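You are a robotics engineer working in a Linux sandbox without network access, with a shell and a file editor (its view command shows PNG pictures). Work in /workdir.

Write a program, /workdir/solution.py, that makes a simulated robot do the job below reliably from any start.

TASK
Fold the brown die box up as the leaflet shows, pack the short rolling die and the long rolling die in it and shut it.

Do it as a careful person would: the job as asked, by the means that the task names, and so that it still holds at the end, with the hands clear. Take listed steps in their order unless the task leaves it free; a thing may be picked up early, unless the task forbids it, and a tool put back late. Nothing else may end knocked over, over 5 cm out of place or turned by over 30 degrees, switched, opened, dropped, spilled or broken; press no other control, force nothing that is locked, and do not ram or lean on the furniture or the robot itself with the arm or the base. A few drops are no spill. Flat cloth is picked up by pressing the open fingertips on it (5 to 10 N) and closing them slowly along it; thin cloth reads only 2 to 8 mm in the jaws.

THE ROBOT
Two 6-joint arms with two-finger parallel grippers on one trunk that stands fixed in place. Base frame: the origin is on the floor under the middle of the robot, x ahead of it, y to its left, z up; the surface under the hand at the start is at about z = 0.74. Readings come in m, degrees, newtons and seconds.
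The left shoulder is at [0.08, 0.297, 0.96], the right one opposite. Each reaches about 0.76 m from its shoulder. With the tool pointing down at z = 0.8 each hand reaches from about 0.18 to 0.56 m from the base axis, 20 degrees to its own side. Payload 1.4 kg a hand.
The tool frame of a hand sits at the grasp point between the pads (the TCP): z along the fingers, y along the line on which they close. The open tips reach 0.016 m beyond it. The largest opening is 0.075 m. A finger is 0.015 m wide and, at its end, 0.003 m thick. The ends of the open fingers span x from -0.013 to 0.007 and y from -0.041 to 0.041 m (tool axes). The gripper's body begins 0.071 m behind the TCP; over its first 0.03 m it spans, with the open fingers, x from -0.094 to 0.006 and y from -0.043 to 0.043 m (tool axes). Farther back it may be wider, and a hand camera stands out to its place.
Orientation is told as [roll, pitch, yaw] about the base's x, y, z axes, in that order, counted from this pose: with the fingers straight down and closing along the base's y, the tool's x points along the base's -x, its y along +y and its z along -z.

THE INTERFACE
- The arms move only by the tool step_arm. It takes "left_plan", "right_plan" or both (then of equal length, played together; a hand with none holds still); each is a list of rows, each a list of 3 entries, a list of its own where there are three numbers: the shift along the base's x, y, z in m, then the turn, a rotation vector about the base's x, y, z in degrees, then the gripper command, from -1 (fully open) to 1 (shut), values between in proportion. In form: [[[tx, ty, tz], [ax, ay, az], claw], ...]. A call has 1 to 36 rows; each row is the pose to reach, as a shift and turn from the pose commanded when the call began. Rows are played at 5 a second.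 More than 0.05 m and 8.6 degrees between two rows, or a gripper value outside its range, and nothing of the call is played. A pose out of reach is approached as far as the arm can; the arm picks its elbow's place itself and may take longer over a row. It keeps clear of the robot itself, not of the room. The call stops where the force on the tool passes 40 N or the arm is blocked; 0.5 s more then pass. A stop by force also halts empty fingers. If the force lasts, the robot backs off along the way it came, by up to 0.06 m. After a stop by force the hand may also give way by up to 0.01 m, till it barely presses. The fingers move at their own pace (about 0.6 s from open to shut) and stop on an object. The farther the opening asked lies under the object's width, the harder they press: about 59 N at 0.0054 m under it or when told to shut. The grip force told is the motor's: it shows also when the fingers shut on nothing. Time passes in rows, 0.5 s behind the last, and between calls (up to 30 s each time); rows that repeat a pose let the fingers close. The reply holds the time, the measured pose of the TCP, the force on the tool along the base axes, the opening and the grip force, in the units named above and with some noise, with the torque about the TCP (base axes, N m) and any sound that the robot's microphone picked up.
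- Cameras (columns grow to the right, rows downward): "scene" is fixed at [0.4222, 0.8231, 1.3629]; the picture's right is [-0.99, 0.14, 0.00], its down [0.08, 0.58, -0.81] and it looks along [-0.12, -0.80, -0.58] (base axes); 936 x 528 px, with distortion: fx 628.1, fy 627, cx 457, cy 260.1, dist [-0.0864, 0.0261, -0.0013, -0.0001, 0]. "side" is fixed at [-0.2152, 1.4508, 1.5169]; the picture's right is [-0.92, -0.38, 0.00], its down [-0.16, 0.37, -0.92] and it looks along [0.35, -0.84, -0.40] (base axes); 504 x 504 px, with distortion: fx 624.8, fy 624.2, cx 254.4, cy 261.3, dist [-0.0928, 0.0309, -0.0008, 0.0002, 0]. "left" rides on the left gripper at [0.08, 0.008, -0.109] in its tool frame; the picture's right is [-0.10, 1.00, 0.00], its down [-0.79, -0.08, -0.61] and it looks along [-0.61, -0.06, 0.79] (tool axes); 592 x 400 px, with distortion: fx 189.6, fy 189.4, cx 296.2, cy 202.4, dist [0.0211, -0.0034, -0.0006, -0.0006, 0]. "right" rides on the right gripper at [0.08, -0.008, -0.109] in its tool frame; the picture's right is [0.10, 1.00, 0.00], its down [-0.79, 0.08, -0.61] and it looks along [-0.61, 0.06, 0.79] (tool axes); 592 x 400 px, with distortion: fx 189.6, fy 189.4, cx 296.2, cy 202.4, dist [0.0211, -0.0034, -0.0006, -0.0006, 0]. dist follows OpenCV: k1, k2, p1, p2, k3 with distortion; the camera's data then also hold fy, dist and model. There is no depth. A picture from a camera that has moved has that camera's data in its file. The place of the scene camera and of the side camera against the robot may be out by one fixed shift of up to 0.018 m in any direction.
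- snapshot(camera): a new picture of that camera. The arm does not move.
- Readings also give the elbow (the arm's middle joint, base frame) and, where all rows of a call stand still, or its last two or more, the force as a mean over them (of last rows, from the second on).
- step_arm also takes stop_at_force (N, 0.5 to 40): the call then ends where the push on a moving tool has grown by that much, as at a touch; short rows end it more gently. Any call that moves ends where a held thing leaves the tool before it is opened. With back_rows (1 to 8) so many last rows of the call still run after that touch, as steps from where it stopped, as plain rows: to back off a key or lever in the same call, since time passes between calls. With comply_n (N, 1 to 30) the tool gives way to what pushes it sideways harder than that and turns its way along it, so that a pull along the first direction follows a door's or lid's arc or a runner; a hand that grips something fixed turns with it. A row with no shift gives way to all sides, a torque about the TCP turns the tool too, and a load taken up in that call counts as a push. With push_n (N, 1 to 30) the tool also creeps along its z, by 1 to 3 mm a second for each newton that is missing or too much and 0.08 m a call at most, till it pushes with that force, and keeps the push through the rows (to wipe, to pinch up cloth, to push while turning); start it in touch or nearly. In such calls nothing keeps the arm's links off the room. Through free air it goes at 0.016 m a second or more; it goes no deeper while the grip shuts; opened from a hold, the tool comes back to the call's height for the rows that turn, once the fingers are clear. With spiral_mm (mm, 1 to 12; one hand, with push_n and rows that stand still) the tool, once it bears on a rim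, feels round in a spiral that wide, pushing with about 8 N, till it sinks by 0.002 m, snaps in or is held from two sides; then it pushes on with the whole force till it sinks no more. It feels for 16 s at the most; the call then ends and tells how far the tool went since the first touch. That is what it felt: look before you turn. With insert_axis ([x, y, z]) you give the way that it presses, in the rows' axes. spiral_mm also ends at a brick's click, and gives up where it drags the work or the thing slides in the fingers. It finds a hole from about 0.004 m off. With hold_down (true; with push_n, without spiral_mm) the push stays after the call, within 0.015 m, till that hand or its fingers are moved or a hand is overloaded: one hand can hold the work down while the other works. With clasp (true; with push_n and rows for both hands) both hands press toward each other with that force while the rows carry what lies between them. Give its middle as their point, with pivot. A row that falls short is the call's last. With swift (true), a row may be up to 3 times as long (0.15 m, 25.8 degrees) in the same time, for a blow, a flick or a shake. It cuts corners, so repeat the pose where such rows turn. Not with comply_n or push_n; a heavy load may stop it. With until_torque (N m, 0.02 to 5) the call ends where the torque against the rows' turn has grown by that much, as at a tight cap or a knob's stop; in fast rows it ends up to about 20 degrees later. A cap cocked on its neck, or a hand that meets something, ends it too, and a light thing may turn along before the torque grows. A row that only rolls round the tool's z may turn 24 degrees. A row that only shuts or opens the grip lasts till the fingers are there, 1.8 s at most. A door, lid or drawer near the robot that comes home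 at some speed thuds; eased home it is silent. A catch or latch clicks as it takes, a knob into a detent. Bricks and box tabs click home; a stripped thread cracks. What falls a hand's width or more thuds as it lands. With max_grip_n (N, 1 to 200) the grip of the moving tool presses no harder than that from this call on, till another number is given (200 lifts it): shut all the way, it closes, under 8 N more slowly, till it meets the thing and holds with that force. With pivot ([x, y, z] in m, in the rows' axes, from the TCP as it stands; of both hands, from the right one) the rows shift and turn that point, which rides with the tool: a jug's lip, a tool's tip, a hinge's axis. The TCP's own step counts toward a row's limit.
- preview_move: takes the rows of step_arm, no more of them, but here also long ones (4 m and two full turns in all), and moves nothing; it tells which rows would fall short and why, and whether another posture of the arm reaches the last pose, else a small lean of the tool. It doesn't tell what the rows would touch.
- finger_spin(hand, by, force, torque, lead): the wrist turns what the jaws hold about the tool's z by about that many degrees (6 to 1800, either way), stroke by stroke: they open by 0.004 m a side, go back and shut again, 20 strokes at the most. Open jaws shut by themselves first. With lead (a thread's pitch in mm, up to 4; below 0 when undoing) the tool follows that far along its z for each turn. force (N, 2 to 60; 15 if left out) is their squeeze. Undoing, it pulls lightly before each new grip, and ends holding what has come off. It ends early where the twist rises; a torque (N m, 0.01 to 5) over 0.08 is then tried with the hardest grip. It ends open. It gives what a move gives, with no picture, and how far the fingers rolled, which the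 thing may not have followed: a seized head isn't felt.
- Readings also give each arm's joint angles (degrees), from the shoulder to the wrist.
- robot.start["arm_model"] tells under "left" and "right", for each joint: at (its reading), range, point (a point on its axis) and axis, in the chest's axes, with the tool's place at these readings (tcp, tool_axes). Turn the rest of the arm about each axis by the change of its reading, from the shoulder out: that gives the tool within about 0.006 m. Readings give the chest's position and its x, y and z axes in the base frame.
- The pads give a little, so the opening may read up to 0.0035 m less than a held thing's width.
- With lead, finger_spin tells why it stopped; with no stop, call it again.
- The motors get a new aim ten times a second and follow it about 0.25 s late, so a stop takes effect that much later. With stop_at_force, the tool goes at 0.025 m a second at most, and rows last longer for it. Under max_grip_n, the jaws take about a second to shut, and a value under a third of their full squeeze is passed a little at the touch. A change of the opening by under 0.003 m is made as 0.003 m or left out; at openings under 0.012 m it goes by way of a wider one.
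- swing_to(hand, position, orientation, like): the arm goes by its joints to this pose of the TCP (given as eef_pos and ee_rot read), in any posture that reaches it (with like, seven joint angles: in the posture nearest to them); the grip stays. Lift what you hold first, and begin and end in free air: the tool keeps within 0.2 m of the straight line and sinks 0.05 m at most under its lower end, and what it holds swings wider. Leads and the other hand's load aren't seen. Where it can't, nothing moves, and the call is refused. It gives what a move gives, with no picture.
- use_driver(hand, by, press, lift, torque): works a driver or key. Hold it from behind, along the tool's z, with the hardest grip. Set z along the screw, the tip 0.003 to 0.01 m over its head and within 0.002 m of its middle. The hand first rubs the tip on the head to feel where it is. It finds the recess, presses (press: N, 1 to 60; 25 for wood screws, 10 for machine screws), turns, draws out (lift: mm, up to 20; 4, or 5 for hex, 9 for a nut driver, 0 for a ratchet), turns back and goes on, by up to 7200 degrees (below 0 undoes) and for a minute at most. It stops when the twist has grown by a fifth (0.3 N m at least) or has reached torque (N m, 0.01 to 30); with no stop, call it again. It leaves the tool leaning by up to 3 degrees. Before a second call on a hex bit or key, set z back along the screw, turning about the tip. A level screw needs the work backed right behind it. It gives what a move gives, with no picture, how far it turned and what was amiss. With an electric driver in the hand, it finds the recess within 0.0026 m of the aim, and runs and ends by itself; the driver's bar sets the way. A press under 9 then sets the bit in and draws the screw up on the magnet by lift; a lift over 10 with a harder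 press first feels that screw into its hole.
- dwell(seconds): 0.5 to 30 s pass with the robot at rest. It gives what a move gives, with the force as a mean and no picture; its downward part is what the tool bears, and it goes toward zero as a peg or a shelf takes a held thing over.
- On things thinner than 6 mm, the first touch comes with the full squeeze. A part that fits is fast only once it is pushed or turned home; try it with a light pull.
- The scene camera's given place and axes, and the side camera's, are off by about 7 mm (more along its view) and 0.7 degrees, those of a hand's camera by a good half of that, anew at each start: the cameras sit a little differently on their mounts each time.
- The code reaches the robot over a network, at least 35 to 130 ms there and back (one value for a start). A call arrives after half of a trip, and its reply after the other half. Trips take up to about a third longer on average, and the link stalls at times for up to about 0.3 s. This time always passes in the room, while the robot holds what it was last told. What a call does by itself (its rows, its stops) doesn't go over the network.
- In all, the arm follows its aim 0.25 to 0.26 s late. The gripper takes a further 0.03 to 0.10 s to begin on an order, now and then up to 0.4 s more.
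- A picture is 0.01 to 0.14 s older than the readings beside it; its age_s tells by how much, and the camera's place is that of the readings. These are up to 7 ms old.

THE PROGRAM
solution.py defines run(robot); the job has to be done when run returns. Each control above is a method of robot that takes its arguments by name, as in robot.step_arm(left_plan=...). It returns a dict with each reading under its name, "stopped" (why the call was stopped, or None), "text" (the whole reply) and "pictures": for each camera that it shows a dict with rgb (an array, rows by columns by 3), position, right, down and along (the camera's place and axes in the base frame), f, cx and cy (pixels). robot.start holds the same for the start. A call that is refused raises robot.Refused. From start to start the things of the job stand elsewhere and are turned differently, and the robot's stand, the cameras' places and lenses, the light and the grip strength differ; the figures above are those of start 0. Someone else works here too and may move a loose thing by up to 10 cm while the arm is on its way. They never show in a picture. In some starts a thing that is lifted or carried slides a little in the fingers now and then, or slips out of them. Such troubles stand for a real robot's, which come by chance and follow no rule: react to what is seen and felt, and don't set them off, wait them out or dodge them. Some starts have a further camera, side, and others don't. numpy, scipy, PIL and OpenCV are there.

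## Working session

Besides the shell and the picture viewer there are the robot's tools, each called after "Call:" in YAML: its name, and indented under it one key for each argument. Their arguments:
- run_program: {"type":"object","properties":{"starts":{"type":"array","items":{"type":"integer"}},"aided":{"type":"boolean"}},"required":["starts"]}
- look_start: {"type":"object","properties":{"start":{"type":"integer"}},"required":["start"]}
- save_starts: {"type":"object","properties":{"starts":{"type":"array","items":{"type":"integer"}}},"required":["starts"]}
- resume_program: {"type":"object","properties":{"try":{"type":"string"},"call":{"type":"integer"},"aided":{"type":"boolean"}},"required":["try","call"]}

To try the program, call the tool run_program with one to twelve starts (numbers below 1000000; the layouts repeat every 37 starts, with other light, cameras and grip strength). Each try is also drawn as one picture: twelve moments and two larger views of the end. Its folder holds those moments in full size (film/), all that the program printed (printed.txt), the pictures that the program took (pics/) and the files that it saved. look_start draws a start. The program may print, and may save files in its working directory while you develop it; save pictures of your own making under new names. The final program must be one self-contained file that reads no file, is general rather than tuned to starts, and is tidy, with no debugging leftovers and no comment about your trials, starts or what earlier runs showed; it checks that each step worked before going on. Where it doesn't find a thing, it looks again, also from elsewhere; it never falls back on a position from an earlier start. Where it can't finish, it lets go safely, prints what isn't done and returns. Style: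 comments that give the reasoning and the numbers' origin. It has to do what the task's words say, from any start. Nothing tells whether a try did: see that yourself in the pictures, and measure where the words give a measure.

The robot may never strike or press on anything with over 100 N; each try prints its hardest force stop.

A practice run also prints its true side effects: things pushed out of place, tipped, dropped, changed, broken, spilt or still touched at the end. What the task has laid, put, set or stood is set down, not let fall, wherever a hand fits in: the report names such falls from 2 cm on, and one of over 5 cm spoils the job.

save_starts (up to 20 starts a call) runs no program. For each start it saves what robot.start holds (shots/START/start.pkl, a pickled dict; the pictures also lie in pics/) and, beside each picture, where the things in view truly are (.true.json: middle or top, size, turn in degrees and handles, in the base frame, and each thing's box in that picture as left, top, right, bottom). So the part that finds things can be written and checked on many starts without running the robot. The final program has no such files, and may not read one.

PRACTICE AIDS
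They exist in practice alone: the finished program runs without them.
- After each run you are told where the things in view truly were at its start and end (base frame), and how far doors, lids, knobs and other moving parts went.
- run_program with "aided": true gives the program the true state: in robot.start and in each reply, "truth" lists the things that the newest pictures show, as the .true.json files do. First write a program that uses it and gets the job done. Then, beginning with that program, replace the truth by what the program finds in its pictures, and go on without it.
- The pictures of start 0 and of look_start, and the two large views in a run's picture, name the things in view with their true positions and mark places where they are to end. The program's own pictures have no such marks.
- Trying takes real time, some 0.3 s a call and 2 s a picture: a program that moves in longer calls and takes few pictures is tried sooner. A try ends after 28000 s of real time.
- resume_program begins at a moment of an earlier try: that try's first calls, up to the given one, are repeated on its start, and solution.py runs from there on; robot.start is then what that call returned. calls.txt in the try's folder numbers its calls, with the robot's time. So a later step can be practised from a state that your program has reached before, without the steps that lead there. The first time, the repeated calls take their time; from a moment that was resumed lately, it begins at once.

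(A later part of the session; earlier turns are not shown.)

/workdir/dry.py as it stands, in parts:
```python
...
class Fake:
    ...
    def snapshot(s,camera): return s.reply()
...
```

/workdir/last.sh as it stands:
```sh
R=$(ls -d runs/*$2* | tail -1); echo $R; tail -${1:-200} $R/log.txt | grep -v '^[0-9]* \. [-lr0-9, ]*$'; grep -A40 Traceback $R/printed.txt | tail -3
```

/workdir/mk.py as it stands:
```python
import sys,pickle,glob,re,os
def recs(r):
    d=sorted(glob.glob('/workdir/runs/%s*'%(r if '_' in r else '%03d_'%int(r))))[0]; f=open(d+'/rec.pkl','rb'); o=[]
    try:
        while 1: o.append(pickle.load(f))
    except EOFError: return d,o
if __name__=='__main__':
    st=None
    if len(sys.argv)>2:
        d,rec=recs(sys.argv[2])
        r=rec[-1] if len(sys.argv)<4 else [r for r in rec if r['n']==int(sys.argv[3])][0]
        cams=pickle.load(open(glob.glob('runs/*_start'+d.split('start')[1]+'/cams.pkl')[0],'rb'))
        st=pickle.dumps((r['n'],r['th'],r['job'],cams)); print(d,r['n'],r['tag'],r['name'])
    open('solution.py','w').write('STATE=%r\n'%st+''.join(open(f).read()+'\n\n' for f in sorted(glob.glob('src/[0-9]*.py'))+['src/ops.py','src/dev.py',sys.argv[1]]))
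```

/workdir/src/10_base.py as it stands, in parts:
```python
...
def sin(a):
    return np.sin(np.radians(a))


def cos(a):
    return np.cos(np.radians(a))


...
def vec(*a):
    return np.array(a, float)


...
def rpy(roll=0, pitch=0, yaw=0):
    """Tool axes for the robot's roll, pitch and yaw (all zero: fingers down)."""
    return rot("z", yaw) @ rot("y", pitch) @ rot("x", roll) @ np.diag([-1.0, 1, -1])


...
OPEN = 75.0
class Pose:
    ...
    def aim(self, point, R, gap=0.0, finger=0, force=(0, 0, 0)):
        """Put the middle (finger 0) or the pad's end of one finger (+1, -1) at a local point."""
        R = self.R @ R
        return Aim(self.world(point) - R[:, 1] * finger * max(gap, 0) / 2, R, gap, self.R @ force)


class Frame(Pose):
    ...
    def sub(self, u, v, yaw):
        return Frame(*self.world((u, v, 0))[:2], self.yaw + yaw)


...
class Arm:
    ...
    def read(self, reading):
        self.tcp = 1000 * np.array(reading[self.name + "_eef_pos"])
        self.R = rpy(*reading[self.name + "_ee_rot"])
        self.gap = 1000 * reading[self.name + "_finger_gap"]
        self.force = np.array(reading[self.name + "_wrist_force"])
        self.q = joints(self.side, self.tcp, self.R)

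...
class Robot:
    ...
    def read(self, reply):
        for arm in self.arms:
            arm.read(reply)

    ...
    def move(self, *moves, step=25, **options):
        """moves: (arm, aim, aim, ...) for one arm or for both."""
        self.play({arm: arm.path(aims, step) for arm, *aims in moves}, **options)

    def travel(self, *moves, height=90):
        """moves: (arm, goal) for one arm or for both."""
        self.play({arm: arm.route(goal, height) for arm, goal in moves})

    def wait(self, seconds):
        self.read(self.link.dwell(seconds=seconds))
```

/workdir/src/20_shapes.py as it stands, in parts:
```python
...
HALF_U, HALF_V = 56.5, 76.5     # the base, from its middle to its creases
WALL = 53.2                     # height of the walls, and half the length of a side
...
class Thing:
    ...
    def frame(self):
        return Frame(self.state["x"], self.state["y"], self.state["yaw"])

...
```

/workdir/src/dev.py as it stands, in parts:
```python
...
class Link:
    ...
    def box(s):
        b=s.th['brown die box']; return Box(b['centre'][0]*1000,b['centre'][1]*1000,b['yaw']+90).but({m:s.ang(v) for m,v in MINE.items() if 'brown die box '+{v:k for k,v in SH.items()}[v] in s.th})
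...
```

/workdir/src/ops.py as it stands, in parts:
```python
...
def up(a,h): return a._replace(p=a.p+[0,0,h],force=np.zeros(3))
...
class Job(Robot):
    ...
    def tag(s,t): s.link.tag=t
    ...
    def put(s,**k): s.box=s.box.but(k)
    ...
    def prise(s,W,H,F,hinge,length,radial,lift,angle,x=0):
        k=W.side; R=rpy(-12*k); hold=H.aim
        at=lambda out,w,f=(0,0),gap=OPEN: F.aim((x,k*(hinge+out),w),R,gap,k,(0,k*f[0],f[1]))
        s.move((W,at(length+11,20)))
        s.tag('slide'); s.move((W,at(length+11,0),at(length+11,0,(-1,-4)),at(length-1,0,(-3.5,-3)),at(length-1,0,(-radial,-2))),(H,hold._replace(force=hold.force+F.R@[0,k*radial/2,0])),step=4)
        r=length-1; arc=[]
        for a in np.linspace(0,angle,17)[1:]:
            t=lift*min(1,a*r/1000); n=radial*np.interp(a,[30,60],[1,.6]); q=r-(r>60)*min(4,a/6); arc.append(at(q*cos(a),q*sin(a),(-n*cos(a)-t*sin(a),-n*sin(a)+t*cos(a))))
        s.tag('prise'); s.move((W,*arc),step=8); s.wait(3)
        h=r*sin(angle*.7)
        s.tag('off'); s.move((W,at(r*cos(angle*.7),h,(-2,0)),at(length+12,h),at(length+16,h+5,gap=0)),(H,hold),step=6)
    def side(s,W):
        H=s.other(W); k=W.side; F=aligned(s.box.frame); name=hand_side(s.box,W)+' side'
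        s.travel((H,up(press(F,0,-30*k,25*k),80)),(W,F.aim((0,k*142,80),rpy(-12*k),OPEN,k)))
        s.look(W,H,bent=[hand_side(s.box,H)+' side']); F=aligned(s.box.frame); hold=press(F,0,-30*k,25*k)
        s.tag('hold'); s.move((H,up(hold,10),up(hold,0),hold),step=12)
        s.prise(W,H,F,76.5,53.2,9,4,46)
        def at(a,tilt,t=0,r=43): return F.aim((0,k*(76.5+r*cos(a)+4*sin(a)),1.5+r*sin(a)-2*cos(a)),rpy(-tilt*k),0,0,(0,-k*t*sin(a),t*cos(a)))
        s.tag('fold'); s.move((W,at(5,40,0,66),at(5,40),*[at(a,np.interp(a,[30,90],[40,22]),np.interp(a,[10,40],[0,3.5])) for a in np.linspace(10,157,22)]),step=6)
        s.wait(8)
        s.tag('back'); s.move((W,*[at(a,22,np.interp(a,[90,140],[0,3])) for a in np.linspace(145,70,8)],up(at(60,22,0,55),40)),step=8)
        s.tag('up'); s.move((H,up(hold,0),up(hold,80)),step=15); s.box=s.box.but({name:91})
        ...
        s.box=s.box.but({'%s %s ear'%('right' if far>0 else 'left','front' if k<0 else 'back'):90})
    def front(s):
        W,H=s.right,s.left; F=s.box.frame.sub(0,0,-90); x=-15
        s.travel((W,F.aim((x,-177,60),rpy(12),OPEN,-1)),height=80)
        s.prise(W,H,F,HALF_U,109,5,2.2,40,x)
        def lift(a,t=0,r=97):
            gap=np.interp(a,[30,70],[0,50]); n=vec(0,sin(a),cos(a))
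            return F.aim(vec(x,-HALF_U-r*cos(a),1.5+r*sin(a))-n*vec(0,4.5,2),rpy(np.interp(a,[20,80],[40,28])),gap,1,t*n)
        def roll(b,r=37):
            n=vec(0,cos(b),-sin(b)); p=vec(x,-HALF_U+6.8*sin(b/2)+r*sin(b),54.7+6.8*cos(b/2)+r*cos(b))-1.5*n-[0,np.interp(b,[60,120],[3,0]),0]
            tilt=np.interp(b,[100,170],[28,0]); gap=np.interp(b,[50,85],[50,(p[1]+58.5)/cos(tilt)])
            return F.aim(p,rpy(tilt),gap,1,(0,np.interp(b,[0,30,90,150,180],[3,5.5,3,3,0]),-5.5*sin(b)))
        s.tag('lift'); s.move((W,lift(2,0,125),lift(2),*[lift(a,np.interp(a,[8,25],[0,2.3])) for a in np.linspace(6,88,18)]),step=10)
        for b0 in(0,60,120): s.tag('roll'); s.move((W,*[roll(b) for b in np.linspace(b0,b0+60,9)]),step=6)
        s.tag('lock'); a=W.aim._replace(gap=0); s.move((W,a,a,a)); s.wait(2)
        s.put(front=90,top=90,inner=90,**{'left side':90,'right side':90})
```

```bash
cd /workdir && cat src/30_sight.py src/40_eyes.py src/e7.py lib.py
```

```text
# --------------------------------------------------------------------- sight

class Picture:
    """One picture, sorted by colour into table, card and the rest."""

    def __init__(self, data):
        self.p = 1000 * np.array(data["position"])
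        self.C = np.array([data["right"], data["down"], data["along"]]).T
        self.K = np.array([[data["f"], 0, data["cx"]], [0, data.get("fy", data["f"]), data["cy"]], [0, 0, 1]])
        self.dist = np.array(data.get("dist", np.zeros(5)), float)
        self.arm = self.q = self.plan = None
        rgb = data["rgb"].astype(np.float32)
        self.light = cv2.GaussianBlur(rgb[..., 1], (0, 0), 0.5)
        # Zero on card and on its dark cut edges alike, and linear, so that blur does not shift an edge.
        self.green = cv2.GaussianBlur(rgb[..., 1] - 0.87 * rgb[..., 0], (0, 0), 0.7)
        r, g, b = np.moveaxis(cv2.GaussianBlur(rgb, (0, 0), 0.9) + 1, 2, 0)
        hue, warmth = (g - r) / (g + r), (g - b) / (g + b)
        # The table's hue is about 0.2, that of grey things 0 and that of card -0.07; card lacks blue.
        self.table = ((hue > 0.1) & (warmth > -0.02) & (g > 30)).astype(np.float32)
        self.card = ((hue < -0.02) & (hue > -0.2) & (warmth > 0.06) & (warmth < 0.3) & (g > 40)).astype(np.float32)

    def project(self, points, pose=None):
        p, C = pose or (self.p, self.C)
        d = (points - p) @ C
        x, y = np.moveaxis(np.clip(d[..., :2] / np.maximum(d[..., 2:], 1e-3), -2.2, 2.2), -1, 0)
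        k1, k2, p1, p2, _ = self.dist
        r2 = x * x + y * y
        k = 1 + r2 * (k1 + r2 * k2)
        return np.stack([x * k + 2 * p1 * x * y + p2 * (r2 + 2 * x * x),
                         y * k + 2 * p2 * x * y + p1 * (r2 + 2 * y * y)], -1) * self.K.diagonal()[:2] + self.K[:2, 2]

    @staticmethod
    def sample(layer, pixels):
        return map_coordinates(layer, [pixels[..., 1], pixels[..., 0]], order=1, cval=0.0)

    def shadow(self, points):
        """Where the sight lines through these points meet the table."""
        drop = np.maximum(self.p[2] - points[..., 2:], 10)
        return self.p[:2] + (points[..., :2] - self.p[:2]) * (self.p[2] - TABLE) / drop

    def outline(self, thing, spacing=4.0):
        """Points where the thing should stand out against the table, as weights of its corners, and
        for each a direction along its edge that has the table on the right."""
        solids = thing.solids()
        corners = np.vstack(solids)
        flat = self.shadow(corners)
        starts = np.cumsum([0] + [len(s) for s in solids])
        rings = [a + cv2.convexHull(flat[a:b].astype(np.float32), returnPoints=False).ravel()
                 for a, b in zip(starts, starts[1:])]
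        first, second = np.concatenate(rings), np.concatenate([np.roll(ring, -1) for ring in rings])
        along = flat[second] - flat[first]
        out = along[:, ::-1] * [1, -1] / (np.linalg.norm(along, axis=1)[:, None] + 1e-9)
        counts = (np.linalg.norm(corners[second] - corners[first], axis=1) / spacing - 0.7).astype(int)
        edge = np.repeat(np.arange(len(first)), counts)
        t = np.concatenate([(np.arange(n) + 0.9) / (n + 0.8) for n in counts])
        weights = np.eye(len(corners))[first[edge]] * (1 - t)[:, None] + np.eye(len(corners))[second[edge]] * t[:, None]
        points, keep = weights @ corners, True
        for beyond in 0.3, 3, 6:
            probe = self.shadow(points) + beyond * out[edge]
            depth = probe @ out.T - (flat[first] * out).sum(1)
            keep &= np.maximum.reduceat(depth, np.cumsum([0] + [len(r) for r in rings[:-1]]), axis=1).min(1) > 0
        keep &= (points[:, 2] < self.p[2] - 30) & ((points - self.p) @ self.C[:, 2] > 40)
        return weights[keep], (corners[second] - corners[first])[edge][keep]

    def edges(self, thing, reach):
        """Look up to `reach` pixels across the outline for the step into green.
        Gives corner weights, edge normals and the edge's pixels."""
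        weights, along = self.outline(thing)
        points = weights @ np.vstack(thing.solids())
        pixels = self.project(points)
        tangent = self.project(points + 0.01 * along) - pixels
        normal = tangent[:, ::-1] * [-1, 1] / (np.linalg.norm(tangent, axis=1)[:, None] + 1e-9)
        offsets = np.arange(-reach - 1, reach + 1.1, 0.5)
        profile = self.sample(self.green, pixels[:, None] + offsets[:, None] * normal[:, None])
        slope = profile[:, 2:] - profile[:, :-2]
        i, k = np.arange(len(points)), slope[:, 1:-1].argmax(1) + 1
        a, b, c = slope[i, k - 1], slope[i, k], slope[i, k + 1]
        found = pixels + normal * (offsets[k + 1] + 0.25 * np.clip((a - c) / (a - 2 * b + c - 1e-9), -1, 1))[:, None]
        inside = ((pixels > 6) & (pixels < np.array(self.green.shape[::-1]) - 6)).all(1)
        good = (inside & (b >= np.maximum(a, c)) & (b > 0.15 * self.sample(self.green, found + 3 * normal))
                & (self.sample(self.table, found + 2.5 * normal) > 0.7) & (self.sample(self.table, found + 4 * normal) > 0.7))
        inner = [found - d * normal for d in (2, 3.5, 5, 7)]
        if isinstance(thing, Box):
            good &= np.max([self.sample(self.card, p) for p in inner], axis=0) > 0.7
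        else:
            good &= self.sample(self.table, inner[0]) < 0.3
        return weights[good], normal[good], found[good]

    def from_above(self):
        """Card, table and what is neither, as they fall on the grid over the table."""
        if self.plan is None:
            pixels = self.project(GRID).astype(np.float32)
            pixels[(GRID - self.p) @ self.C[:, 2] < 20] = -9
            self.plan = [cv2.remap(layer, pixels, None, cv2.INTER_LINEAR) for layer in
                         (self.card, self.table, 1 - self.card - self.table)]
        return self.plan

    def stencil(self, thing):
        """The grid cells that the thing hides from this camera."""
        mask = np.zeros(GRID.shape[:2], np.uint8)
        for solid in thing.solids():
            cells = np.clip((self.shadow(solid) - GRID[0, 0, :2]) / CELL, -999, 999)
            cv2.fillConvexPoly(mask, cv2.convexHull((16 * cells).astype(np.int32)), 1, shift=4)
        return mask

    def score(self, thing):
        card, table, _ = self.from_above()
        return float(((card - table) * self.stencil(thing)).sum())

    def tip_error(self):
        """Where the camera truly sits against the open fingertips, less where it is told to; None if unclear."""
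        p, C = self.arm.mount
        tips, seen = vec((5, -39, 16), (5, 39, 16)), []    # the corners that the camera sees as their points
        across, down = np.arange(-14, 14, 0.25), np.arange(-14, 20, 0.25)
        for x, y in self.project(tips, (p, C)):
            patch = self.sample(self.light, np.stack(np.meshgrid(x + across, y + down), -1))
            finger, ground = np.percentile(patch[-24:], 15), np.percentile(patch[:48], 30)
            _, blobs = cv2.connectedComponents((patch < (finger + ground) / 2).astype(np.uint8))
            if ground < 1.5 * finger or not blobs[-1].any():
                return None
            mask = blobs == np.bincount(blobs[-1][blobs[-1] > 0]).argmax()
            top = np.argmax(mask.sum(1) >= 4)
            if not 0 < top < len(down) - 8:
                return None
            seen.append((x + across[mask[top + 8]].mean(), y + down[top]))
        best = least_squares(lambda e: (self.project(tips, (p + e, C)) - seen).ravel(), np.zeros(3))
        return best.x if abs(best.fun).max() < 1.5 else None


CELL = 2.5
GRID = np.stack(np.broadcast_arrays(np.arange(-50, 1000, CELL), np.arange(-650, 750, CELL)[:, None], TABLE), -1)


def search(pictures, box, yaws, reach):
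    """The place within `reach` mm, and the turn, at which the box covers the most card and the least table."""
    best, n = (-np.inf, box), int(reach / CELL)
    maps = [np.pad(card - table, n) for card, table, _ in (picture.from_above() for picture in pictures)]
    for yaw in yaws:
        trial, scores = box.but({"yaw": yaw}), 0
        for picture, plan in zip(pictures, maps):
            mask = picture.stencil(trial).astype(np.float32)
            x, y, w, h = cv2.boundingRect(mask.astype(np.uint8))
            if w:
                scores = scores + cv2.matchTemplate(plan[y:y + h + 2 * n, x:x + w + 2 * n], mask[y:y + h, x:x + w],
                                                    cv2.TM_CCORR)
        _, score, _, (i, j) = cv2.minMaxLoc(scores)
        if score > best[0]:
            best = score, trial.but({"x": box.state["x"] + CELL * (i - n), "y": box.state["y"] + CELL * (j - n)})
    return best[1]


Fit = namedtuple("Fit", "thing doubt points share weight")
NOISE = 0.8     # pixels for each edge point: four times their scatter, since neighbours err together


def fit(pictures, thing, spread, slack, reaches=(10, 6, 4, 2, 2)):
    """Lay the thing's outline on the pictures' edges.

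    spread: the entries of its state that may change, and by about how much. slack: how far each camera
    may be off (mm, degrees); the pictures' poses are corrected. The result holds the thing, the doubt
    left in those entries, the number of edge points that fit, their share of those found, and the
    information matrix."""
    names, n = list(spread), len(spread)
    prior = np.r_[list(spread.values()), np.tile(np.repeat(slack, 3), len(pictures))]
    starts = [(picture.p, picture.C) for picture in pictures]

    def unpack(x):
        return (thing.but({name: thing.state[name] + e for name, e in zip(names, x)}),
                [displaced(start, e) for start, e in zip(starts, x[n:].reshape(-1, 6))])

    def misses(x):
        trial, poses = unpack(x)
        corners = np.vstack(trial.solids())
        return np.concatenate([((picture.project(weights @ corners, pose) - found) * normal).sum(1)
                               for picture, pose, (weights, normal, found) in zip(pictures, poses, edges)])

    x = np.zeros(len(prior))
    for reach in reaches:
        edges = [picture.edges(unpack(x)[0], reach) for picture in pictures]
        miss = misses(x)
        J = np.stack([(misses(x + 1e-3 * e) - miss) * 1e3 for e in np.eye(len(x))], 1)
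        step, weight = 0, np.ones(len(miss))
        for _ in range(6):
            H = J.T * weight @ J / NOISE ** 2 + np.diag(prior ** -2.0)
            step = -np.linalg.solve(H, J.T * weight @ miss / NOISE ** 2 + x / prior ** 2)
            weight = 1 / (1 + (4 * (miss + J @ step) / reach) ** 2)
        x = x + step
        for picture, pose in zip(pictures, unpack(x)[1]):
            picture.p, picture.C = pose
    close = abs(misses(x)) < 0.9
    return Fit(unpack(x)[0], dict(zip(names, np.sqrt(np.linalg.inv(H).diagonal()))), close.sum(),
               close.sum() / max(len(close), 1), H)


FOCUS = 150.0   # a camera's error is told for the point this far ahead of it: about where the fingertips are


def displaced(pose, error):
    p, C = pose
    turned = turn(error[3:]) @ C
    return p + error[:3] + FOCUS * (C - turned)[:, 2], turned


def displacement(pose, other):
    return np.r_[other[0] - pose[0] + FOCUS * (other[1] - pose[1])[:, 2], rotvec(other[1] @ pose[1].T)]
# ---------------------------------------------------------------------- eyes

Sighting = namedtuple("Sighting", "arm q pose weight place")


class Eyes:
    """Takes pictures, and uses the flat blank as a target to learn how the arms and cameras truly sit."""

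    def __init__(self, robot):
        self.robot = robot
        self.scene = np.zeros(6)    # the scene camera's error
        self.told = Picture(robot.link.start["pictures"]["scene"])
        self.told = self.told.p, self.told.C
        self.sightings = []         # camera poses in the blank's frame
        self.places = []            # where the blank lay for them: x, y, yaw

    def take(self, arm=None):
        """A picture from this arm's camera, else from the scene camera."""
        name = arm.name if arm else "scene"
        picture = Picture(self.robot.link.snapshot(camera=name)["pictures"][name])
        if arm:
            R = picture.C @ arm.mount[1].T
            picture.arm, picture.q = arm, arm.settled(joints(arm.side, picture.p - R @ arm.mount[0], R))
            arm.nudge = np.zeros(3)
        picture.p, picture.C = self.pose(arm, picture.q)
        return picture

    def pose(self, arm, q):
        return arm.camera(q) if arm else displaced(self.told, self.scene)

    def sight(self, picture, blank):
        """Note the camera's pose against the flat blank; False if the blank is not clearly seen."""
        arm = picture.arm
        error = picture.tip_error() if arm and arm.gap > OPEN - 1 else None
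        if error is not None:
            arm.tip_errors.append(error)
        seen = search([picture], blank, blank.state["yaw"] + vec(-4, 0, 4), 40)
        result = fit([picture], seen, {}, (15, 4), (16, 10, 6, 4, 3, 2, 2))
        if result.points < 90 or result.share < 0.85:
            return False
        frame = seen.frame
        back = np.kron(np.eye(2), frame.R)
        self.sightings.append(Sighting(arm, picture.q, (frame.local(picture.p), frame.R.T @ picture.C),
                                       back.T @ result.weight @ back, len(self.places) - 1))
        return True

    def calibrate(self):
        """Find the joint zeros, shifts and skews that explain all sightings; gives the blank's last place."""
        arms = self.robot.arms
        whiten = []
        for s in self.sightings:
            # Besides the picture's own doubt, a hand is about 1.2 mm and 0.2 degrees off from pose to pose.
            scatter = np.repeat((1.2, 0.2) if s.arm else (0.2, 0.02), 3)
            whiten.append(np.linalg.inv(np.linalg.cholesky(np.linalg.inv(s.weight) + np.diag(scatter ** 2))))

        def misses(x):
            self.scene, self.places = x[24:30], list(x[30:].reshape(-1, 3))
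            out = [self.scene / np.repeat((12, 0.7), 3)]
            for arm, e in zip(arms, x[:24].reshape(2, 12)):
                arm.zero, arm.shift, arm.skew, arm.nudge = e[:6], e[6:9], e[9:], np.zeros(3)
                # The errors in the sizes that the robot's description gives: degrees in the wrist, yet only
                # some millimetres at the hand.
                home = joints(arm.side, vec(350, 250 * arm.side, 900), rpy())
                out += [arm.zero / vec(1, 1, 1, 2.5, 2.5, 2.5), arm.skew / 0.4,
                        (chain(arm.side, home + arm.zero)[2] + arm.shift - chain(arm.side, home)[2]) / 5]
            for s, W in zip(self.sightings, whiten):
                frame, (p, C) = Frame(*self.places[s.place]), self.pose(s.arm, s.q)
                out.append(W @ displacement(s.pose, (frame.local(p), frame.R.T @ C)))
            return np.concatenate(out)

        x = np.concatenate([np.r_[arm.zero, arm.shift, arm.skew] for arm in arms] + [self.scene] + self.places)
        best = least_squares(misses, x + 1e-3, loss="soft_l1", f_scale=2, x_scale="jac", ftol=1e-4)
        misses(best.x)
        return Box(*self.places[-1])
def run(robot):
    L,j=setup(robot)
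    j.box=search([Picture(robot.start['pictures'][c]) for c in('scene','left','right')],Box(420,50,0),np.arange(0,360,6),300)
    j.survey([(-20,40,150,-15,-10,20),(0,0,120,0,-30,-75),(20,20,130,15,0,-25)])
    for W,n in zip(j.arms,('short','long')):
        d=L.th[n+' rolling die']; j.travel((j.other(W),park(j.other(W)))); j.carry_die(W,Frame(d['centre'][0]*1000,d['centre'][1]*1000,d['yaw']),340,420*W.side)
    j.drag(Frame(395,40,0 if cos(j.box.state['yaw'])>0 else 180))
    j.survey([(0,90,110,-30,0,0),(-40,20,110,10,-15,-100),(-80,-30,130,0,-35,-45),(20,40,100,25,0,0)])
    j.side(j.left); j.side(j.right)
    j.swivel(Frame(390,0,90))
import glob,pickle,sys
exec(''.join(open(f).read()+'\n' for f in sorted(glob.glob('/workdir/src/[0-9]*.py'))))
SH={'left side':'Ls','right side':'Rs','left front ear':'Lf','right front ear':'Rf','left back ear':'Lb','right back ear':'Rb','front wall':'F','wall top':'T','inner wall':'I','back wall':'B','lid':'Lid','left lid wing':'Lw','right lid wing':'Rw','lid flap':'Fl'}
MINE={k:k.replace('lid ','').replace(' wall','').replace('wall ','') for k in SH}
import mk
def recs(r):
    d,o=mk.recs(r)
    for e in o:
        if 'pic' in e:
            f=glob.glob(d+'/pics/*_%s.png'%e['cam']); k=[x for x in o if x.get('cam')==e['cam']].index(e) if 0 else [x['n'] for x in o if x.get('cam')==e['cam']].index(e['n'])
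            f=[x for x in sorted(f) if '/000_' not in x]; f=f[len(f)-sum(x.get('cam')==e['cam'] for x in o):]
            e['file']=f[k]; e['pic']['rgb']=cv2.imread(f[k])[...,::-1].copy()
    return o
def truebox(th):
    b=th['brown die box']; B=Box(b['centre'][0]*1000,b['centre'][1]*1000,b['yaw']+90)
    return B.but({m:th['brown die box '+k]['now'] for k,m in MINE.items() if 'brown die box '+k in th})
def draw(data,P,thing,S=2,reach=2):
    im=cv2.resize(data['rgb'][...,::-1].copy(),None,fx=S,fy=S,interpolation=cv2.INTER_CUBIC)
    w,_=P.outline(thing)
    for x in P.project(w@np.vstack(thing.solids())): cv2.circle(im,tuple(((x+.5)*S-.5).round().astype(int).tolist()),1,(0,0,255),-1)
    for x in P.edges(thing,reach)[2]: cv2.circle(im,tuple(((x+.5)*S-.5).round().astype(int).tolist()),1,(255,255,0),-1)
    return im
```

Call:
resume_program:
  try: "021_start22"
  call: 48
  aided: true

```text
start 22: the program ran to its end; ended at 317 s after 58 calls; force stops 0; side effects: die box is still touched; die box roll is still touched; die box inner is still touched; picture: runs/024_start22/film.png
truly, at the start (base frame, m): brown die box middle [0.362, -0.063, 0.741], turned -86.0 degrees; short rolling die middle [0.464, 0.232, 0.748], turned -105.0 degrees; brown die box inside top [0.364, -0.063, 0.743], turned -86.0 degrees; long rolling die middle [0.285, -0.327, 0.748], turned -23.0 degrees; brown die box left side middle [0.355, 0.04, 0.741], turned to -0.0 degrees (shut 90.0, open 0.0); brown die box left front ear middle [0.272, 0.033, 0.741], turned to -0.0 degrees (shut 90.0, open 0.0); brown die box left back ear middle [0.437, 0.046, 0.741], turned to 0.0 degrees (shut 90.0, open 0.0); brown die box front wall middle [0.279, -0.07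, 0.741], turned to -0.0 degrees (shut 90.0, open 0.0); brown die box right front ear middle [0.288, -0.172, 0.741], turned to -0.0 degrees (shut 90.0, open 0.0); brown die box right side middle [0.37, -0.166, 0.741], turned to -0.0 degrees (shut 90.0, open 0.0); brown die box wall top middle [0.25, -0.072, 0.741], turned to -0.0 degrees (shut 90.0, open 0.0); brown die box back wall middle [0.446, -0.057, 0.741], turned to -0.0 degrees (shut 90.0, open 0.0); brown die box left lid wing middle [0.519, 0.039, 0.741], turned to 0.0 degrees (shut 90.0, open 0.0); brown die box inner wall middle [0.22, -0.074, 0.741], turned to -0.0 degrees (shut 90.0, open 0.0); brown die box right back ear middle [0.453, -0.16, 0.741], turned to 0.0 degrees (shut 90.0, open 0.0); brown die box lid middle [0.523, -0.051, 0.741], turned to -0.0 degrees (shut 90.0, open 0.0)
truly, at the end (base frame, m): brown die box middle [0.39, -0.003, 0.741], turned 0.0 degrees; short rolling die middle [0.347, 0.418, 0.748], turned -179.0 degrees; brown die box inside top [0.39, -0.001, 0.743], turned 0.0 degrees; long rolling die middle [0.344, -0.415, 0.748], turned 0.0 degrees; brown die box wall top middle [0.39, -0.027, 0.787], turned to 44.0 degrees (shut 90.0, open 0.0); brown die box inner wall middle [0.39, 0.001, 0.793], turned to 1.8 degrees (shut 90.0, open 0.0); brown die box front wall middle [0.39, -0.045, 0.764], turned to 122.5 degrees (shut 90.0, open 0.0); brown die box back wall middle [0.39, 0.081, 0.741], turned to 0.2 degrees (shut 90.0, open 0.0); brown die box left side middle [0.294, -0.003, 0.76], turned to 44.7 degrees (shut 90.0, open 0.0); brown die box left front ear middle [0.302, -0.029, 0.768], turned to 156.5 degrees (shut 90.0, open 0.0); brown die box left back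 ear middle [0.293, 0.08, 0.759], turned to -3.7 degrees (shut 90.0, open 0.0); brown die box right front ear middle [0.477, -0.029, 0.768], turned to 156.7 degrees (shut 90.0, open 0.0); brown die box right side middle [0.485, -0.003, 0.76], turned to 44.8 degrees (shut 90.0, open 0.0); brown die box right back ear middle [0.486, 0.08, 0.759], turned to -3.8 degrees (shut 90.0, open 0.0); brown die box lid middle [0.39, 0.159, 0.742], turned to -0.1 degrees (shut 90.0, open 0.0); brown die box left lid wing middle [0.299, 0.161, 0.742], turned to 0.0 degrees (shut 90.0, open 0.0)
truly, parts that move: brown die box left side turns from 90 (shut) to 0 (open) degrees: -0 at the start, -0 to 142.4 on the way, 44.7 at the end; brown die box left front ear turns from 90 (shut) to 0 (open) degrees: -0 at the start, -17.1 to 157.4 on the way, 156.5 at the end; brown die box left back ear turns from 90 (shut) to 0 (open) degrees: 0 at the start, -17 to 0.2 on the way, -3.7 at the end; brown die box front wall turns from 90 (shut) to 0 (open) degrees: -0 at the start, -0 to 122.5 on the way, 122.5 at the end; brown die box right front ear turns from 90 (shut) to 0 (open) degrees: -0 at the start, -18.6 to 157.5 on the way, 156.7 at the end; brown die box right side turns from 90 (shut) to 0 (open) degrees: -0 at the start, -0 to 142.9 on the way, 44.8 at the end; brown die box wall top turns from 90 (shut) to 0 (open) degrees: -0 at the start, -0 to 48.6 on the way, 44 at the end; brown die box back wall turns from 90 (shut) to 0 (open) degrees: -0 at the start, -0 to 0.2 on the way, 0.2 at the end
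```

```bash
cd /workdir && sh last.sh; ls runs/024_start22 runs/024_start22/film
```

```text
runs/024_start22
49 . l-2,-2,-6 r1,0,0 @=388,27,1 d1 t0 short=347,418,0 y-179 long=344,-415,0 y0
   look 331 0.91 err  l[1.2, 0.9, 0.4] r[-1.1, -0.9, -1.1]
52 hold r-3,4,4 @=388,27,0 d1 t0
54 slide l-4,3,-1 r-1,3,4 
55 prise l-4,1,2 Ls=50
56 . Ls=51
57 off l-1,0,-2 r-3,4,4 Ls=26
58 fold l-2,6,9 Ls=140 Lf=-11 Lb=-11
59 . Ls=142 Lf=-17 Lb=-17
60 back l-1,1,-2 Ls=84 Lf=-5 Lb=-5
61 up r0,3,3 @=388,27,1 d1 t0
   look 306 0.92 err x+3 Lf+4 Lb+5 l[0.8, -0.4, -0.4] r[-0.9, 0.4, -0.7]
65 hold l-1,-2,3 @=388,27,0 d1 t0
67 slide l-1,-3,3 r-2,-3,-1 Ls=83
68 prise r-2,-1,2 Rs=50
69 . Rs=51
70 off l-2,-1,2 r-1,-2,-1 Rs=22
71 fold r2,-4,10 Rs=141 Rf=-12 Rb=-12
72 . Rs=143 Rf=-19 Rb=-19
73 back r0,-2,-1 Rs=84 Rf=-7 Rb=-7
74 up l-1,0,3 Ls=82
   look 304 0.94 err x+4 Lf+4 Lb+5 Rs-2 Rf+6 Rb+8 l[0.8, -0.4, -0.4] r[-0.2, -0.2, 0.6]
78 swivel r-3,3,-22 @=389,-3,1 d90 t0
   look 363 0.89 err x+3 Lf+2 Lb+4 Rf+3 Rb+8 l[0.6, -2.8, 2.4] r[-0.7, 2.9, 1.7]
84 hold l-4,-5,6 @=389,-3,0 d90 t0
86 ear r-1,0,1 Rs=83 Rf=148
88 e-back r0,-2,-1 Rs=82 Rf=87
90 ear r-2,-2,-3 Ls=83 Lf=148
92 e-back r0,1,1 Ls=80 Lf=87
95 slide l-4,-5,6 r-2,-1,1 
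96 prise r-1,1,-1 F=17 T=31 I=14
97 . T=32
98 off l-4,-6,6 r0,1,0 F=4 T=14 I=0
99 lift r0,4,3 F=74 T=25 I=7
100 roll r1,12,1 Ls=81 Lf=99 Rf=99 F=92 T=48 I=12
101 roll r2,19,28 Ls=62 Rs=62 Lf=150 Rf=150 F=109 T=41 I=8
102 roll r5,32,31 Ls=46 Rs=46 Lf=157 Rf=158 Lb=-4 Rb=-4 F=122 T=49 I=5
103 lock r5,32,32 Ls=45 Rs=45 Lf=156 Rf=157 T=45 I=2 @=390,-3,0 d90 t0
104 . T=44
runs/024_start22:
calls.txt
film
film.png
log.txt
pics
printed.txt
rec.pkl
solution.py

runs/024_start22/film:
00_0s.png
01_19s.png
02_44s.png
03_77s.png
04_99s.png
05_120s.png
06_143s.png
07_171s.png
08_209s.png
09_249s.png
10_295s.png
11_317s.png
```

View /workdir/runs/024_start22/film.png

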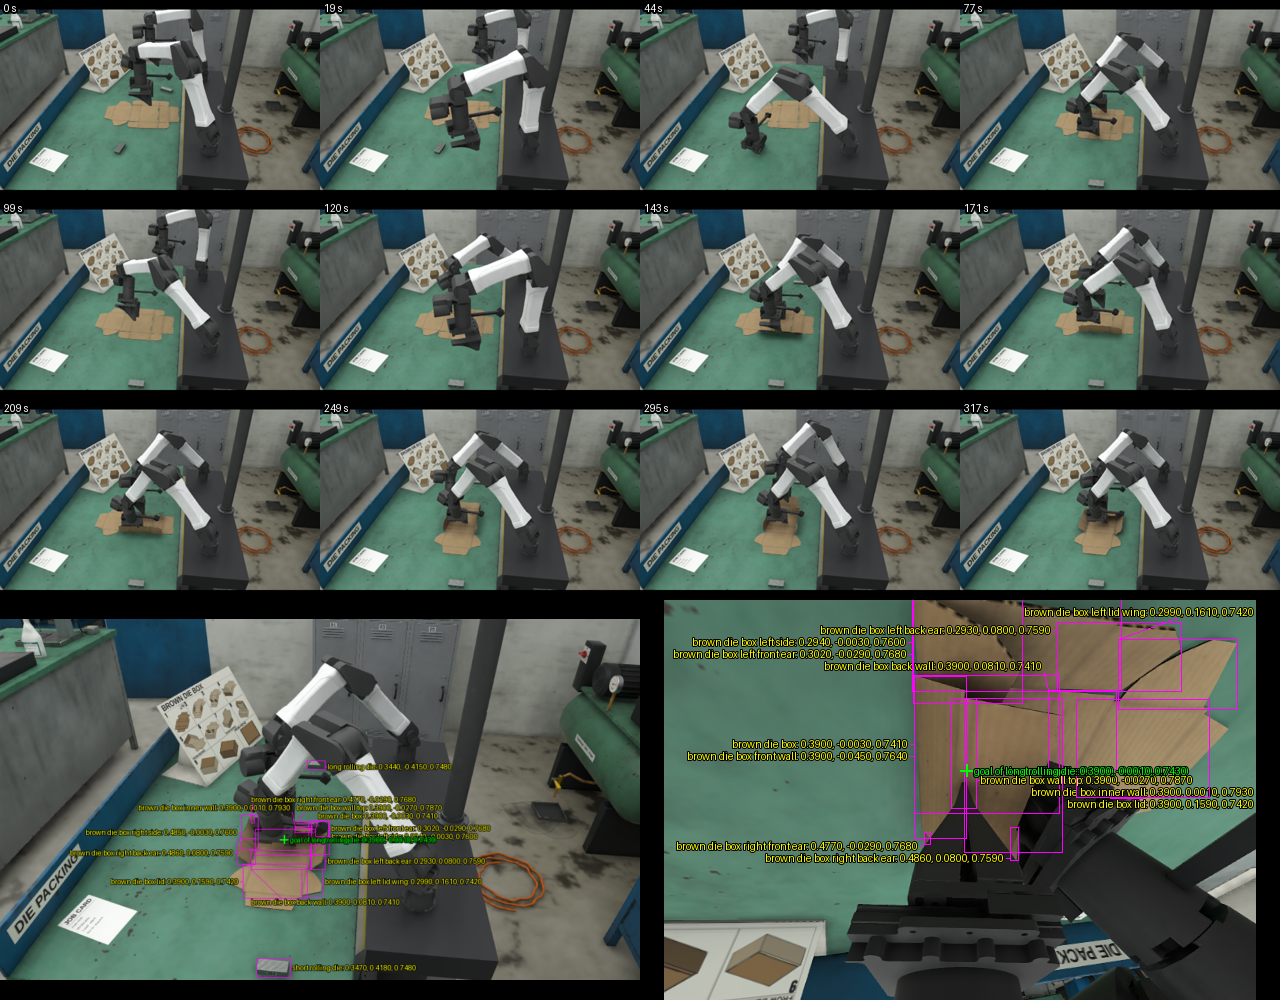

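```bash
cd /workdir
python3 - <<'E'
s=open('src/ops.py').read()
s=s.replace("""s.tag('prise'); s.move((W,*arc),step=8); s.wait(3)
""","""s.tag('prise'); s.move((W,*arc),step=8)
        if length>60: return
        s.wait(3)
""").replace("np.linspace(10,157,22)","np.linspace(10,150,22)")
i=s.index("    def front(s):")
s=s[:i]+'''    def front(s):
        W,H=s.right,s.left; F=s.box.frame.sub(0,0,-90); x=-15; hold=H.aim
        s.travel((W,F.aim((x,-177,60),rpy(12),OPEN,-1)),height=80)
        s.prise(W,H,F,HALF_U,109,5,2.2,36,x)
        e=lambda a: vec(0,-cos(a),sin(a))
        def spot(f,b,r=36): return vec(x,-HALF_U,1.5)+WALL*e(f)+6.8*e(f+min(.7*b,90))+r*e(f+b)+1.5*e(f+b-90)
        curl=lambda f,b,r,tilt,gap,force: F.aim(spot(f,b,r),rpy(tilt),gap,-1,force)
        s.tag('curl'); s.move((W,curl(10,55,48,10,60,(0,4.5,0)),curl(4,75,44,5,45,(0,4.5,-1)),curl(0,90,38,0,40,(0,5,-2)),curl(0,105,36,0,40,(0,5,-2))),step=5)
        s.wait(4)
        s.tag('off'); s.move((W,curl(0,80,38,5,45,(0,3,0)),curl(0,45,45,10,60,(0,0,0)),up(curl(0,35,55,15,60,(0,0,0)),35)),(H,hold),step=7)
        def push(f,b,tilt,gap,N,r=36): return F.aim(spot(f,b,r)-vec(0,np.interp(f+b,[100,170],[3,0]),0),rpy(tilt),gap,1,-N*e(f))
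        s.tag('lift'); s.move((W,push(0,25,30,0,0,65),push(0,35,30,0,0,40),push(0,55,30,0,0),push(12,65,25,0,5.5),*[push(f,65,np.interp(f,[20,80],[25,10]),np.interp(f,[40,80],[0,50]),5.5) for f in np.linspace(20,87,12)]),step=7)
        def roll(b):
            p=spot(89,b); a=push(89,b,np.interp(b,[65,110],[10,0]),np.interp(b,[95,120],[50,p[1]+58]),np.interp(b,[65,120,180],[6,6,2]))
            return a
        for b0,b1 in((65,100),(100,140),(140,180)): s.tag('roll'); s.move((W,*[roll(b) for b in np.linspace(b0,b1,7)]),step=5)
        s.tag('lock'); a=W.aim._replace(gap=0); s.move((W,a,a,a)); s.wait(2)
        s.put(front=90,top=90,inner=90,**{'left side':90,'right side':90})
'''
open('src/ops.py','w').write(s)
E
cat > src/e9.py <<'E'
def go(L,j):
    j.front(); L.snapshot(camera='scene'); L.snapshot(camera='right')
E
python3 mk.py src/e9.py 024_start22 92 && python3 dry.py
```

```text
/workdir/runs/024_start22 92 e-back step_arm
last: ['106', '.'] .
```

Call:
resume_program:
  try: "024_start22"
  call: 92
  aided: true

```text
start 22: the program ran to its end; ended at 321 s after 16 calls; force stops 0; side effects: die box is still touched; die box left front ear is still touched; die box right front ear is still touched; picture: runs/025_start22/film.png
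truly, at the start (base frame, m): brown die box middle [0.362, -0.063, 0.741], turned -86.0 degrees; short rolling die middle [0.464, 0.232, 0.748], turned -105.0 degrees; brown die box inside top [0.364, -0.063, 0.743], turned -86.0 degrees; long rolling die middle [0.285, -0.327, 0.748], turned -23.0 degrees; brown die box left side middle [0.355, 0.04, 0.741], turned to -0.0 degrees (shut 90.0, open 0.0); brown die box left front ear middle [0.272, 0.033, 0.741], turned to -0.0 degrees (shut 90.0, open 0.0); brown die box left back ear middle [0.437, 0.046, 0.741], turned to 0.0 degrees (shut 90.0, open 0.0); brown die box front wall middle [0.279, -0.07, 0.741], turned to -0.0 degrees (shut 90.0, open 0.0); brown die box right front ear middle [0.288, -0.172, 0.741], turned to -0.0 degrees (shut 90.0, open 0.0); brown die box right side middle [0.37, -0.166, 0.741], turned to -0.0 degrees (shut 90.0, open 0.0); brown die box wall top middle [0.25, -0.072, 0.741], turned to -0.0 degrees (shut 90.0, open 0.0); brown die box back wall middle [0.446, -0.057, 0.741], turned to -0.0 degrees (shut 90.0, open 0.0); brown die box left lid wing middle [0.519, 0.039, 0.741], turned to 0.0 degrees (shut 90.0, open 0.0); brown die box inner wall middle [0.22, -0.074, 0.741], turned to -0.0 degrees (shut 90.0, open 0.0); brown die box right back ear middle [0.453, -0.16, 0.741], turned to 0.0 degrees (shut 90.0, open 0.0); brown die box lid middle [0.523, -0.051, 0.741], turned to -0.0 degrees (shut 90.0, open 0.0)
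truly, at the end (base frame, m): brown die box middle [0.39, -0.003, 0.741], turned 0.0 degrees; short rolling die middle [0.347, 0.418, 0.748], turned -179.0 degrees; brown die box inside top [0.39, -0.001, 0.743], turned 0.0 degrees; long rolling die middle [0.344, -0.415, 0.748], turned 0.0 degrees; brown die box left front ear middle [0.337, -0.056, 0.773], turned to 89.2 degrees (shut 90.0, open 0.0); brown die box front wall middle [0.39, -0.086, 0.743], turned to 3.4 degrees (shut 90.0, open 0.0); brown die box back wall middle [0.39, 0.081, 0.741], turned to 0.2 degrees (shut 90.0, open 0.0); brown die box wall top middle [0.39, -0.114, 0.748], turned to 61.6 degrees (shut 90.0, open 0.0); brown die box left side middle [0.308, -0.003, 0.768], turned to 80.1 degrees (shut 90.0, open 0.0); brown die box right front ear middle [0.441, -0.057, 0.772], turned to 87.7 degrees (shut 90.0, open 0.0); brown die box inner wall middle [0.39, -0.124, 0.775], turned to 4.5 degrees (shut 90.0, open 0.0); brown die box left back ear middle [0.306, 0.08, 0.767], turned to -4.8 degrees (shut 90.0, open 0.0); brown die box right side middle [0.47, -0.003, 0.768], turned to 81.9 degrees (shut 90.0, open 0.0); brown die box right back ear middle [0.473, 0.08, 0.767], turned to -6.6 degrees (shut 90.0, open 0.0); brown die box lid middle [0.389, 0.159, 0.742], turned to -0.1 degrees (shut 90.0, open 0.0); brown die box left lid wing middle [0.299, 0.161, 0.742], turned to 0.0 degrees (shut 90.0, open 0.0)
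truly, parts that move: brown die box left side turns from 90 (shut) to 0 (open) degrees: -0 at the start, -0 to 142.4 on the way, 80.1 at the end; brown die box left front ear turns from 90 (shut) to 0 (open) degrees: -0 at the start, -17.1 to 147.9 on the way, 89.2 at the end; brown die box left back ear turns from 90 (shut) to 0 (open) degrees: 0 at the start, -17 to 0.2 on the way, -4.8 at the end; brown die box front wall turns from 90 (shut) to 0 (open) degrees: -0 at the start, -0 to 17.4 on the way, 3.4 at the end; brown die box right front ear turns from 90 (shut) to 0 (open) degrees: -0 at the start, -18.6 to 148.3 on the way, 87.7 at the end; brown die box right side turns from 90 (shut) to 0 (open) degrees: -0 at the start, -0 to 142.9 on the way, 81.9 at the end; brown die box wall top turns from 90 (shut) to 0 (open) degrees: -0 at the start, -0 to 108.8 on the way, 61.6 at the end; brown die box back wall turns from 90 (shut) to 0 (open) degrees: -0 at the start, -0 to 0.2 on the way, 0.2 at the end
```

```bash
cd /workdir && sh last.sh
```

```text
runs/025_start22
93 . r-1,-2,-2 Ls=80 Rs=82 Lf=87 Rf=87 Lb=-5 Rb=-7 @=389,-3,0 d90 t0 short=347,418,0 y-179 long=344,-415,0 y0
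95 slide l-3,-6,6 r-2,-1,1 
96 prise r-1,-1,0 F=17 T=22 I=14
97 curl r1,17,2 F=4 T=108
98 . T=109 I=13
99 off l-4,-6,6 r-3,-2,-2 F=2 T=62 I=5
100 lift r-3,-11,-10 F=3 I=4 @=390,-3,0 d90 t0
102 roll r-3,-6,-14 
103 roll r-3,-6,-12 
104 roll r-3,-5,-8 Lf=86
105 lock r-2,1,-7 g2 Lf=89
106 . Rf=88
```

```bash
cd /workdir && python3 - <<'E'
s=open('src/ops.py').read()
i=s.index("    def front(s):")
s=s[:i]+'''    def front(s):
        W,H=s.right,s.left; F=s.box.frame.sub(0,0,-90); x=-5; hold=H.aim
        s.travel((W,F.aim((x,-177,60),rpy(12),OPEN,-1)),height=80)
        s.prise(W,H,F,HALF_U,109,5,2.2,36,x)
        e=lambda a: vec(0,-cos(a),sin(a)); hinge=vec(x,-HALF_U,1.5)
        def spot(f,b,r=36): return hinge+WALL*e(f)+6.8*e(f+min(.85*b,90))+r*e(f+b)+1.5*e(f+b-90)
        outer=lambda p,tilt,gap,force=(0,0,0): F.aim(p,rpy(tilt),gap,-1,force)
        s.tag('curl'); s.move((W,outer(spot(10,55,48),10,60,(0,3.5,0)),outer(spot(4,75,44),5,45,(0,3,-1)),outer(spot(0,90,38),0,40,(0,3.5,-2)),outer(spot(0,110),0,40,(0,3.5,-2))),step=5)
        s.wait(4)
        s.tag('off'); s.move((W,outer(spot(0,80),5,40,(0,2,0)),outer(spot(0,45,30),20,40),outer(hinge+(0,-68,3),30,40)),(H,hold),step=7)
        s.tag('corner'); s.move((W,outer(hinge+(0,-60,2),30,40),outer(hinge+(0,-56,2),30,40,(0,5,0)),*[outer(hinge+56*e(f+2),30,40+f/3,-5*e(f)+min(4,f/4)*e(f+90)) for f in np.linspace(3,42,10)]),step=6)
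        s.wait(3)
        s.tag('off'); s.move((W,outer(hinge+57*e(28),30,45,(0,2,0)),outer(hinge+70*e(20),35,40),outer(hinge+66*e(3),40,40)),step=6)
        def lift(f): return outer(hinge+44*e(f)+2*e(f-90),np.interp(f,[30,88],[40,35]),np.interp(f,[20,50],[40,68]),np.interp(f,[10,35],[0,4])*e(f+90))
        s.tag('lift'); s.move((W,*[lift(f) for f in np.linspace(5,87,14)]),step=6)
        def roll(b):
            p=spot(89,b,38); tilt=np.interp(b,[60,90,120],[38,15,0]); gap=(p[1]+58.5)/cos(tilt)
            return F.aim(p,rpy(tilt),gap,1,(0,np.interp(b,[60,100,180],[3,1.5,1.5]),-np.interp(b,[55,70,120,180],[0,4,4,1])))
        for b0,b1 in((55,80),(80,110),(110,140),(140,180)): s.tag('roll'); s.move((W,*[roll(b) for b in np.linspace(b0,b1,6)]),step=5)
        s.tag('lock'); a=W.aim._replace(gap=0); s.move((W,a,a,a)); s.wait(2)
        s.put(front=90,top=90,inner=90,**{'left side':90,'right side':90})
'''
open('src/ops.py','w').write(s)
E
python3 mk.py src/e9.py 024_start22 92 && python3 dry.py
```

```text
/workdir/runs/024_start22 92 e-back step_arm
last: ['109', '.'] .
```

Call:
resume_program:
  try: "024_start22"
  call: 92
  aided: true

```text
start 22: the program ran to its end; ended at 329 s after 19 calls; force stops 0; side effects: die box is still touched; die box right front ear is still touched; picture: runs/026_start22/film.png
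truly, at the start (base frame, m): brown die box middle [0.362, -0.063, 0.741], turned -86.0 degrees; short rolling die middle [0.464, 0.232, 0.748], turned -105.0 degrees; brown die box inside top [0.364, -0.063, 0.743], turned -86.0 degrees; long rolling die middle [0.285, -0.327, 0.748], turned -23.0 degrees; brown die box left side middle [0.355, 0.04, 0.741], turned to -0.0 degrees (shut 90.0, open 0.0); brown die box left front ear middle [0.272, 0.033, 0.741], turned to -0.0 degrees (shut 90.0, open 0.0); brown die box left back ear middle [0.437, 0.046, 0.741], turned to 0.0 degrees (shut 90.0, open 0.0); brown die box front wall middle [0.279, -0.07, 0.741], turned to -0.0 degrees (shut 90.0, open 0.0); brown die box right front ear middle [0.288, -0.172, 0.741], turned to -0.0 degrees (shut 90.0, open 0.0); brown die box right side middle [0.37, -0.166, 0.741], turned to -0.0 degrees (shut 90.0, open 0.0); brown die box wall top middle [0.25, -0.072, 0.741], turned to -0.0 degrees (shut 90.0, open 0.0); brown die box back wall middle [0.446, -0.057, 0.741], turned to -0.0 degrees (shut 90.0, open 0.0); brown die box left lid wing middle [0.519, 0.039, 0.741], turned to 0.0 degrees (shut 90.0, open 0.0); brown die box inner wall middle [0.22, -0.074, 0.741], turned to -0.0 degrees (shut 90.0, open 0.0); brown die box right back ear middle [0.453, -0.16, 0.741], turned to 0.0 degrees (shut 90.0, open 0.0); brown die box lid middle [0.523, -0.051, 0.741], turned to -0.0 degrees (shut 90.0, open 0.0)
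truly, at the end (base frame, m): brown die box middle [0.39, -0.003, 0.741], turned 0.0 degrees; short rolling die middle [0.347, 0.418, 0.748], turned -179.0 degrees; brown die box inside top [0.39, -0.001, 0.743], turned 0.0 degrees; long rolling die middle [0.344, -0.415, 0.748], turned 0.0 degrees; brown die box left front ear middle [0.337, -0.057, 0.773], turned to 87.0 degrees (shut 90.0, open 0.0); brown die box front wall middle [0.39, -0.086, 0.742], turned to -0.0 degrees (shut 90.0, open 0.0); brown die box back wall middle [0.39, 0.081, 0.741], turned to 0.2 degrees (shut 90.0, open 0.0); brown die box right front ear middle [0.439, -0.054, 0.77], turned to 94.4 degrees (shut 90.0, open 0.0); brown die box left side middle [0.308, -0.003, 0.768], turned to 79.9 degrees (shut 90.0, open 0.0); brown die box wall top middle [0.39, -0.116, 0.742], turned to 8.4 degrees (shut 90.0, open 0.0); brown die box left back ear middle [0.306, 0.08, 0.767], turned to -4.8 degrees (shut 90.0, open 0.0); brown die box inner wall middle [0.39, -0.145, 0.747], turned to 1.0 degrees (shut 90.0, open 0.0); brown die box right side middle [0.468, -0.003, 0.768], turned to 85.5 degrees (shut 90.0, open 0.0); brown die box right back ear middle [0.471, 0.08, 0.768], turned to -6.6 degrees (shut 90.0, open 0.0); brown die box lid middle [0.39, 0.159, 0.742], turned to -0.1 degrees (shut 90.0, open 0.0); brown die box left lid wing middle [0.299, 0.161, 0.742], turned to 0.0 degrees (shut 90.0, open 0.0)
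truly, parts that move: brown die box left side turns from 90 (shut) to 0 (open) degrees: -0 at the start, -0 to 80.7 on the way, 79.9 at the end; brown die box left front ear turns from 90 (shut) to 0 (open) degrees: -0 at the start, -0 to 90 on the way, 87 at the end; brown die box left back ear turns from 90 (shut) to 0 (open) degrees: 0 at the start, -4.9 to 0 on the way, -4.8 at the end; brown die box front wall turns from 90 (shut) to 0 (open) degrees: -0 at the start, -0.1 to 14.4 on the way, -0 at the end; brown die box right front ear turns from 90 (shut) to 0 (open) degrees: -0 at the start, -0 to 94.6 on the way, 94.4 at the end; brown die box right side turns from 90 (shut) to 0 (open) degrees: -0 at the start, -0 to 86.3 on the way, 85.5 at the end; brown die box wall top turns from 90 (shut) to 0 (open) degrees: -0 at the start, -0 to 24.7 on the way, 8.4 at the end; brown die box back wall turns from 90 (shut) to 0 (open) degrees: -0 at the start, -0 to 0.2 on the way, 0.2 at the end
```

```bash
cd /workdir && sh last.sh
```

```text
runs/026_start22
93 . r0,-2,-2 Ls=80 Rs=82 Lf=87 Rf=87 Lb=-5 Rb=-7 @=389,-3,0 d90 t0 short=347,418,0 y-179 long=344,-415,0 y0
95 slide l-3,-6,6 r-2,-1,1 
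96 prise r-2,-2,-2 F=14 T=25 I=14
97 curl r5,20,0 F=0 T=10 I=1
99 off l-4,-5,6 r-2,-4,1 T=1 I=-1
100 corner r2,26,13 T=8 I=1
102 off r-3,-1,3 T=4
103 lift r1,16,11 T=8
104 roll r-4,2,-8 
105 roll r-1,5,-7 
106 roll r-4,4,-7 Ls=81 Rs=86 Lf=86 @=390,-3,0 d90 t0
107 roll r-4,7,3 Lf=90 Rf=91
108 lock r-3,7,4 Ls=80 Rs=85 Lf=87 Rf=95
109 . Rs=86 Rf=94
```

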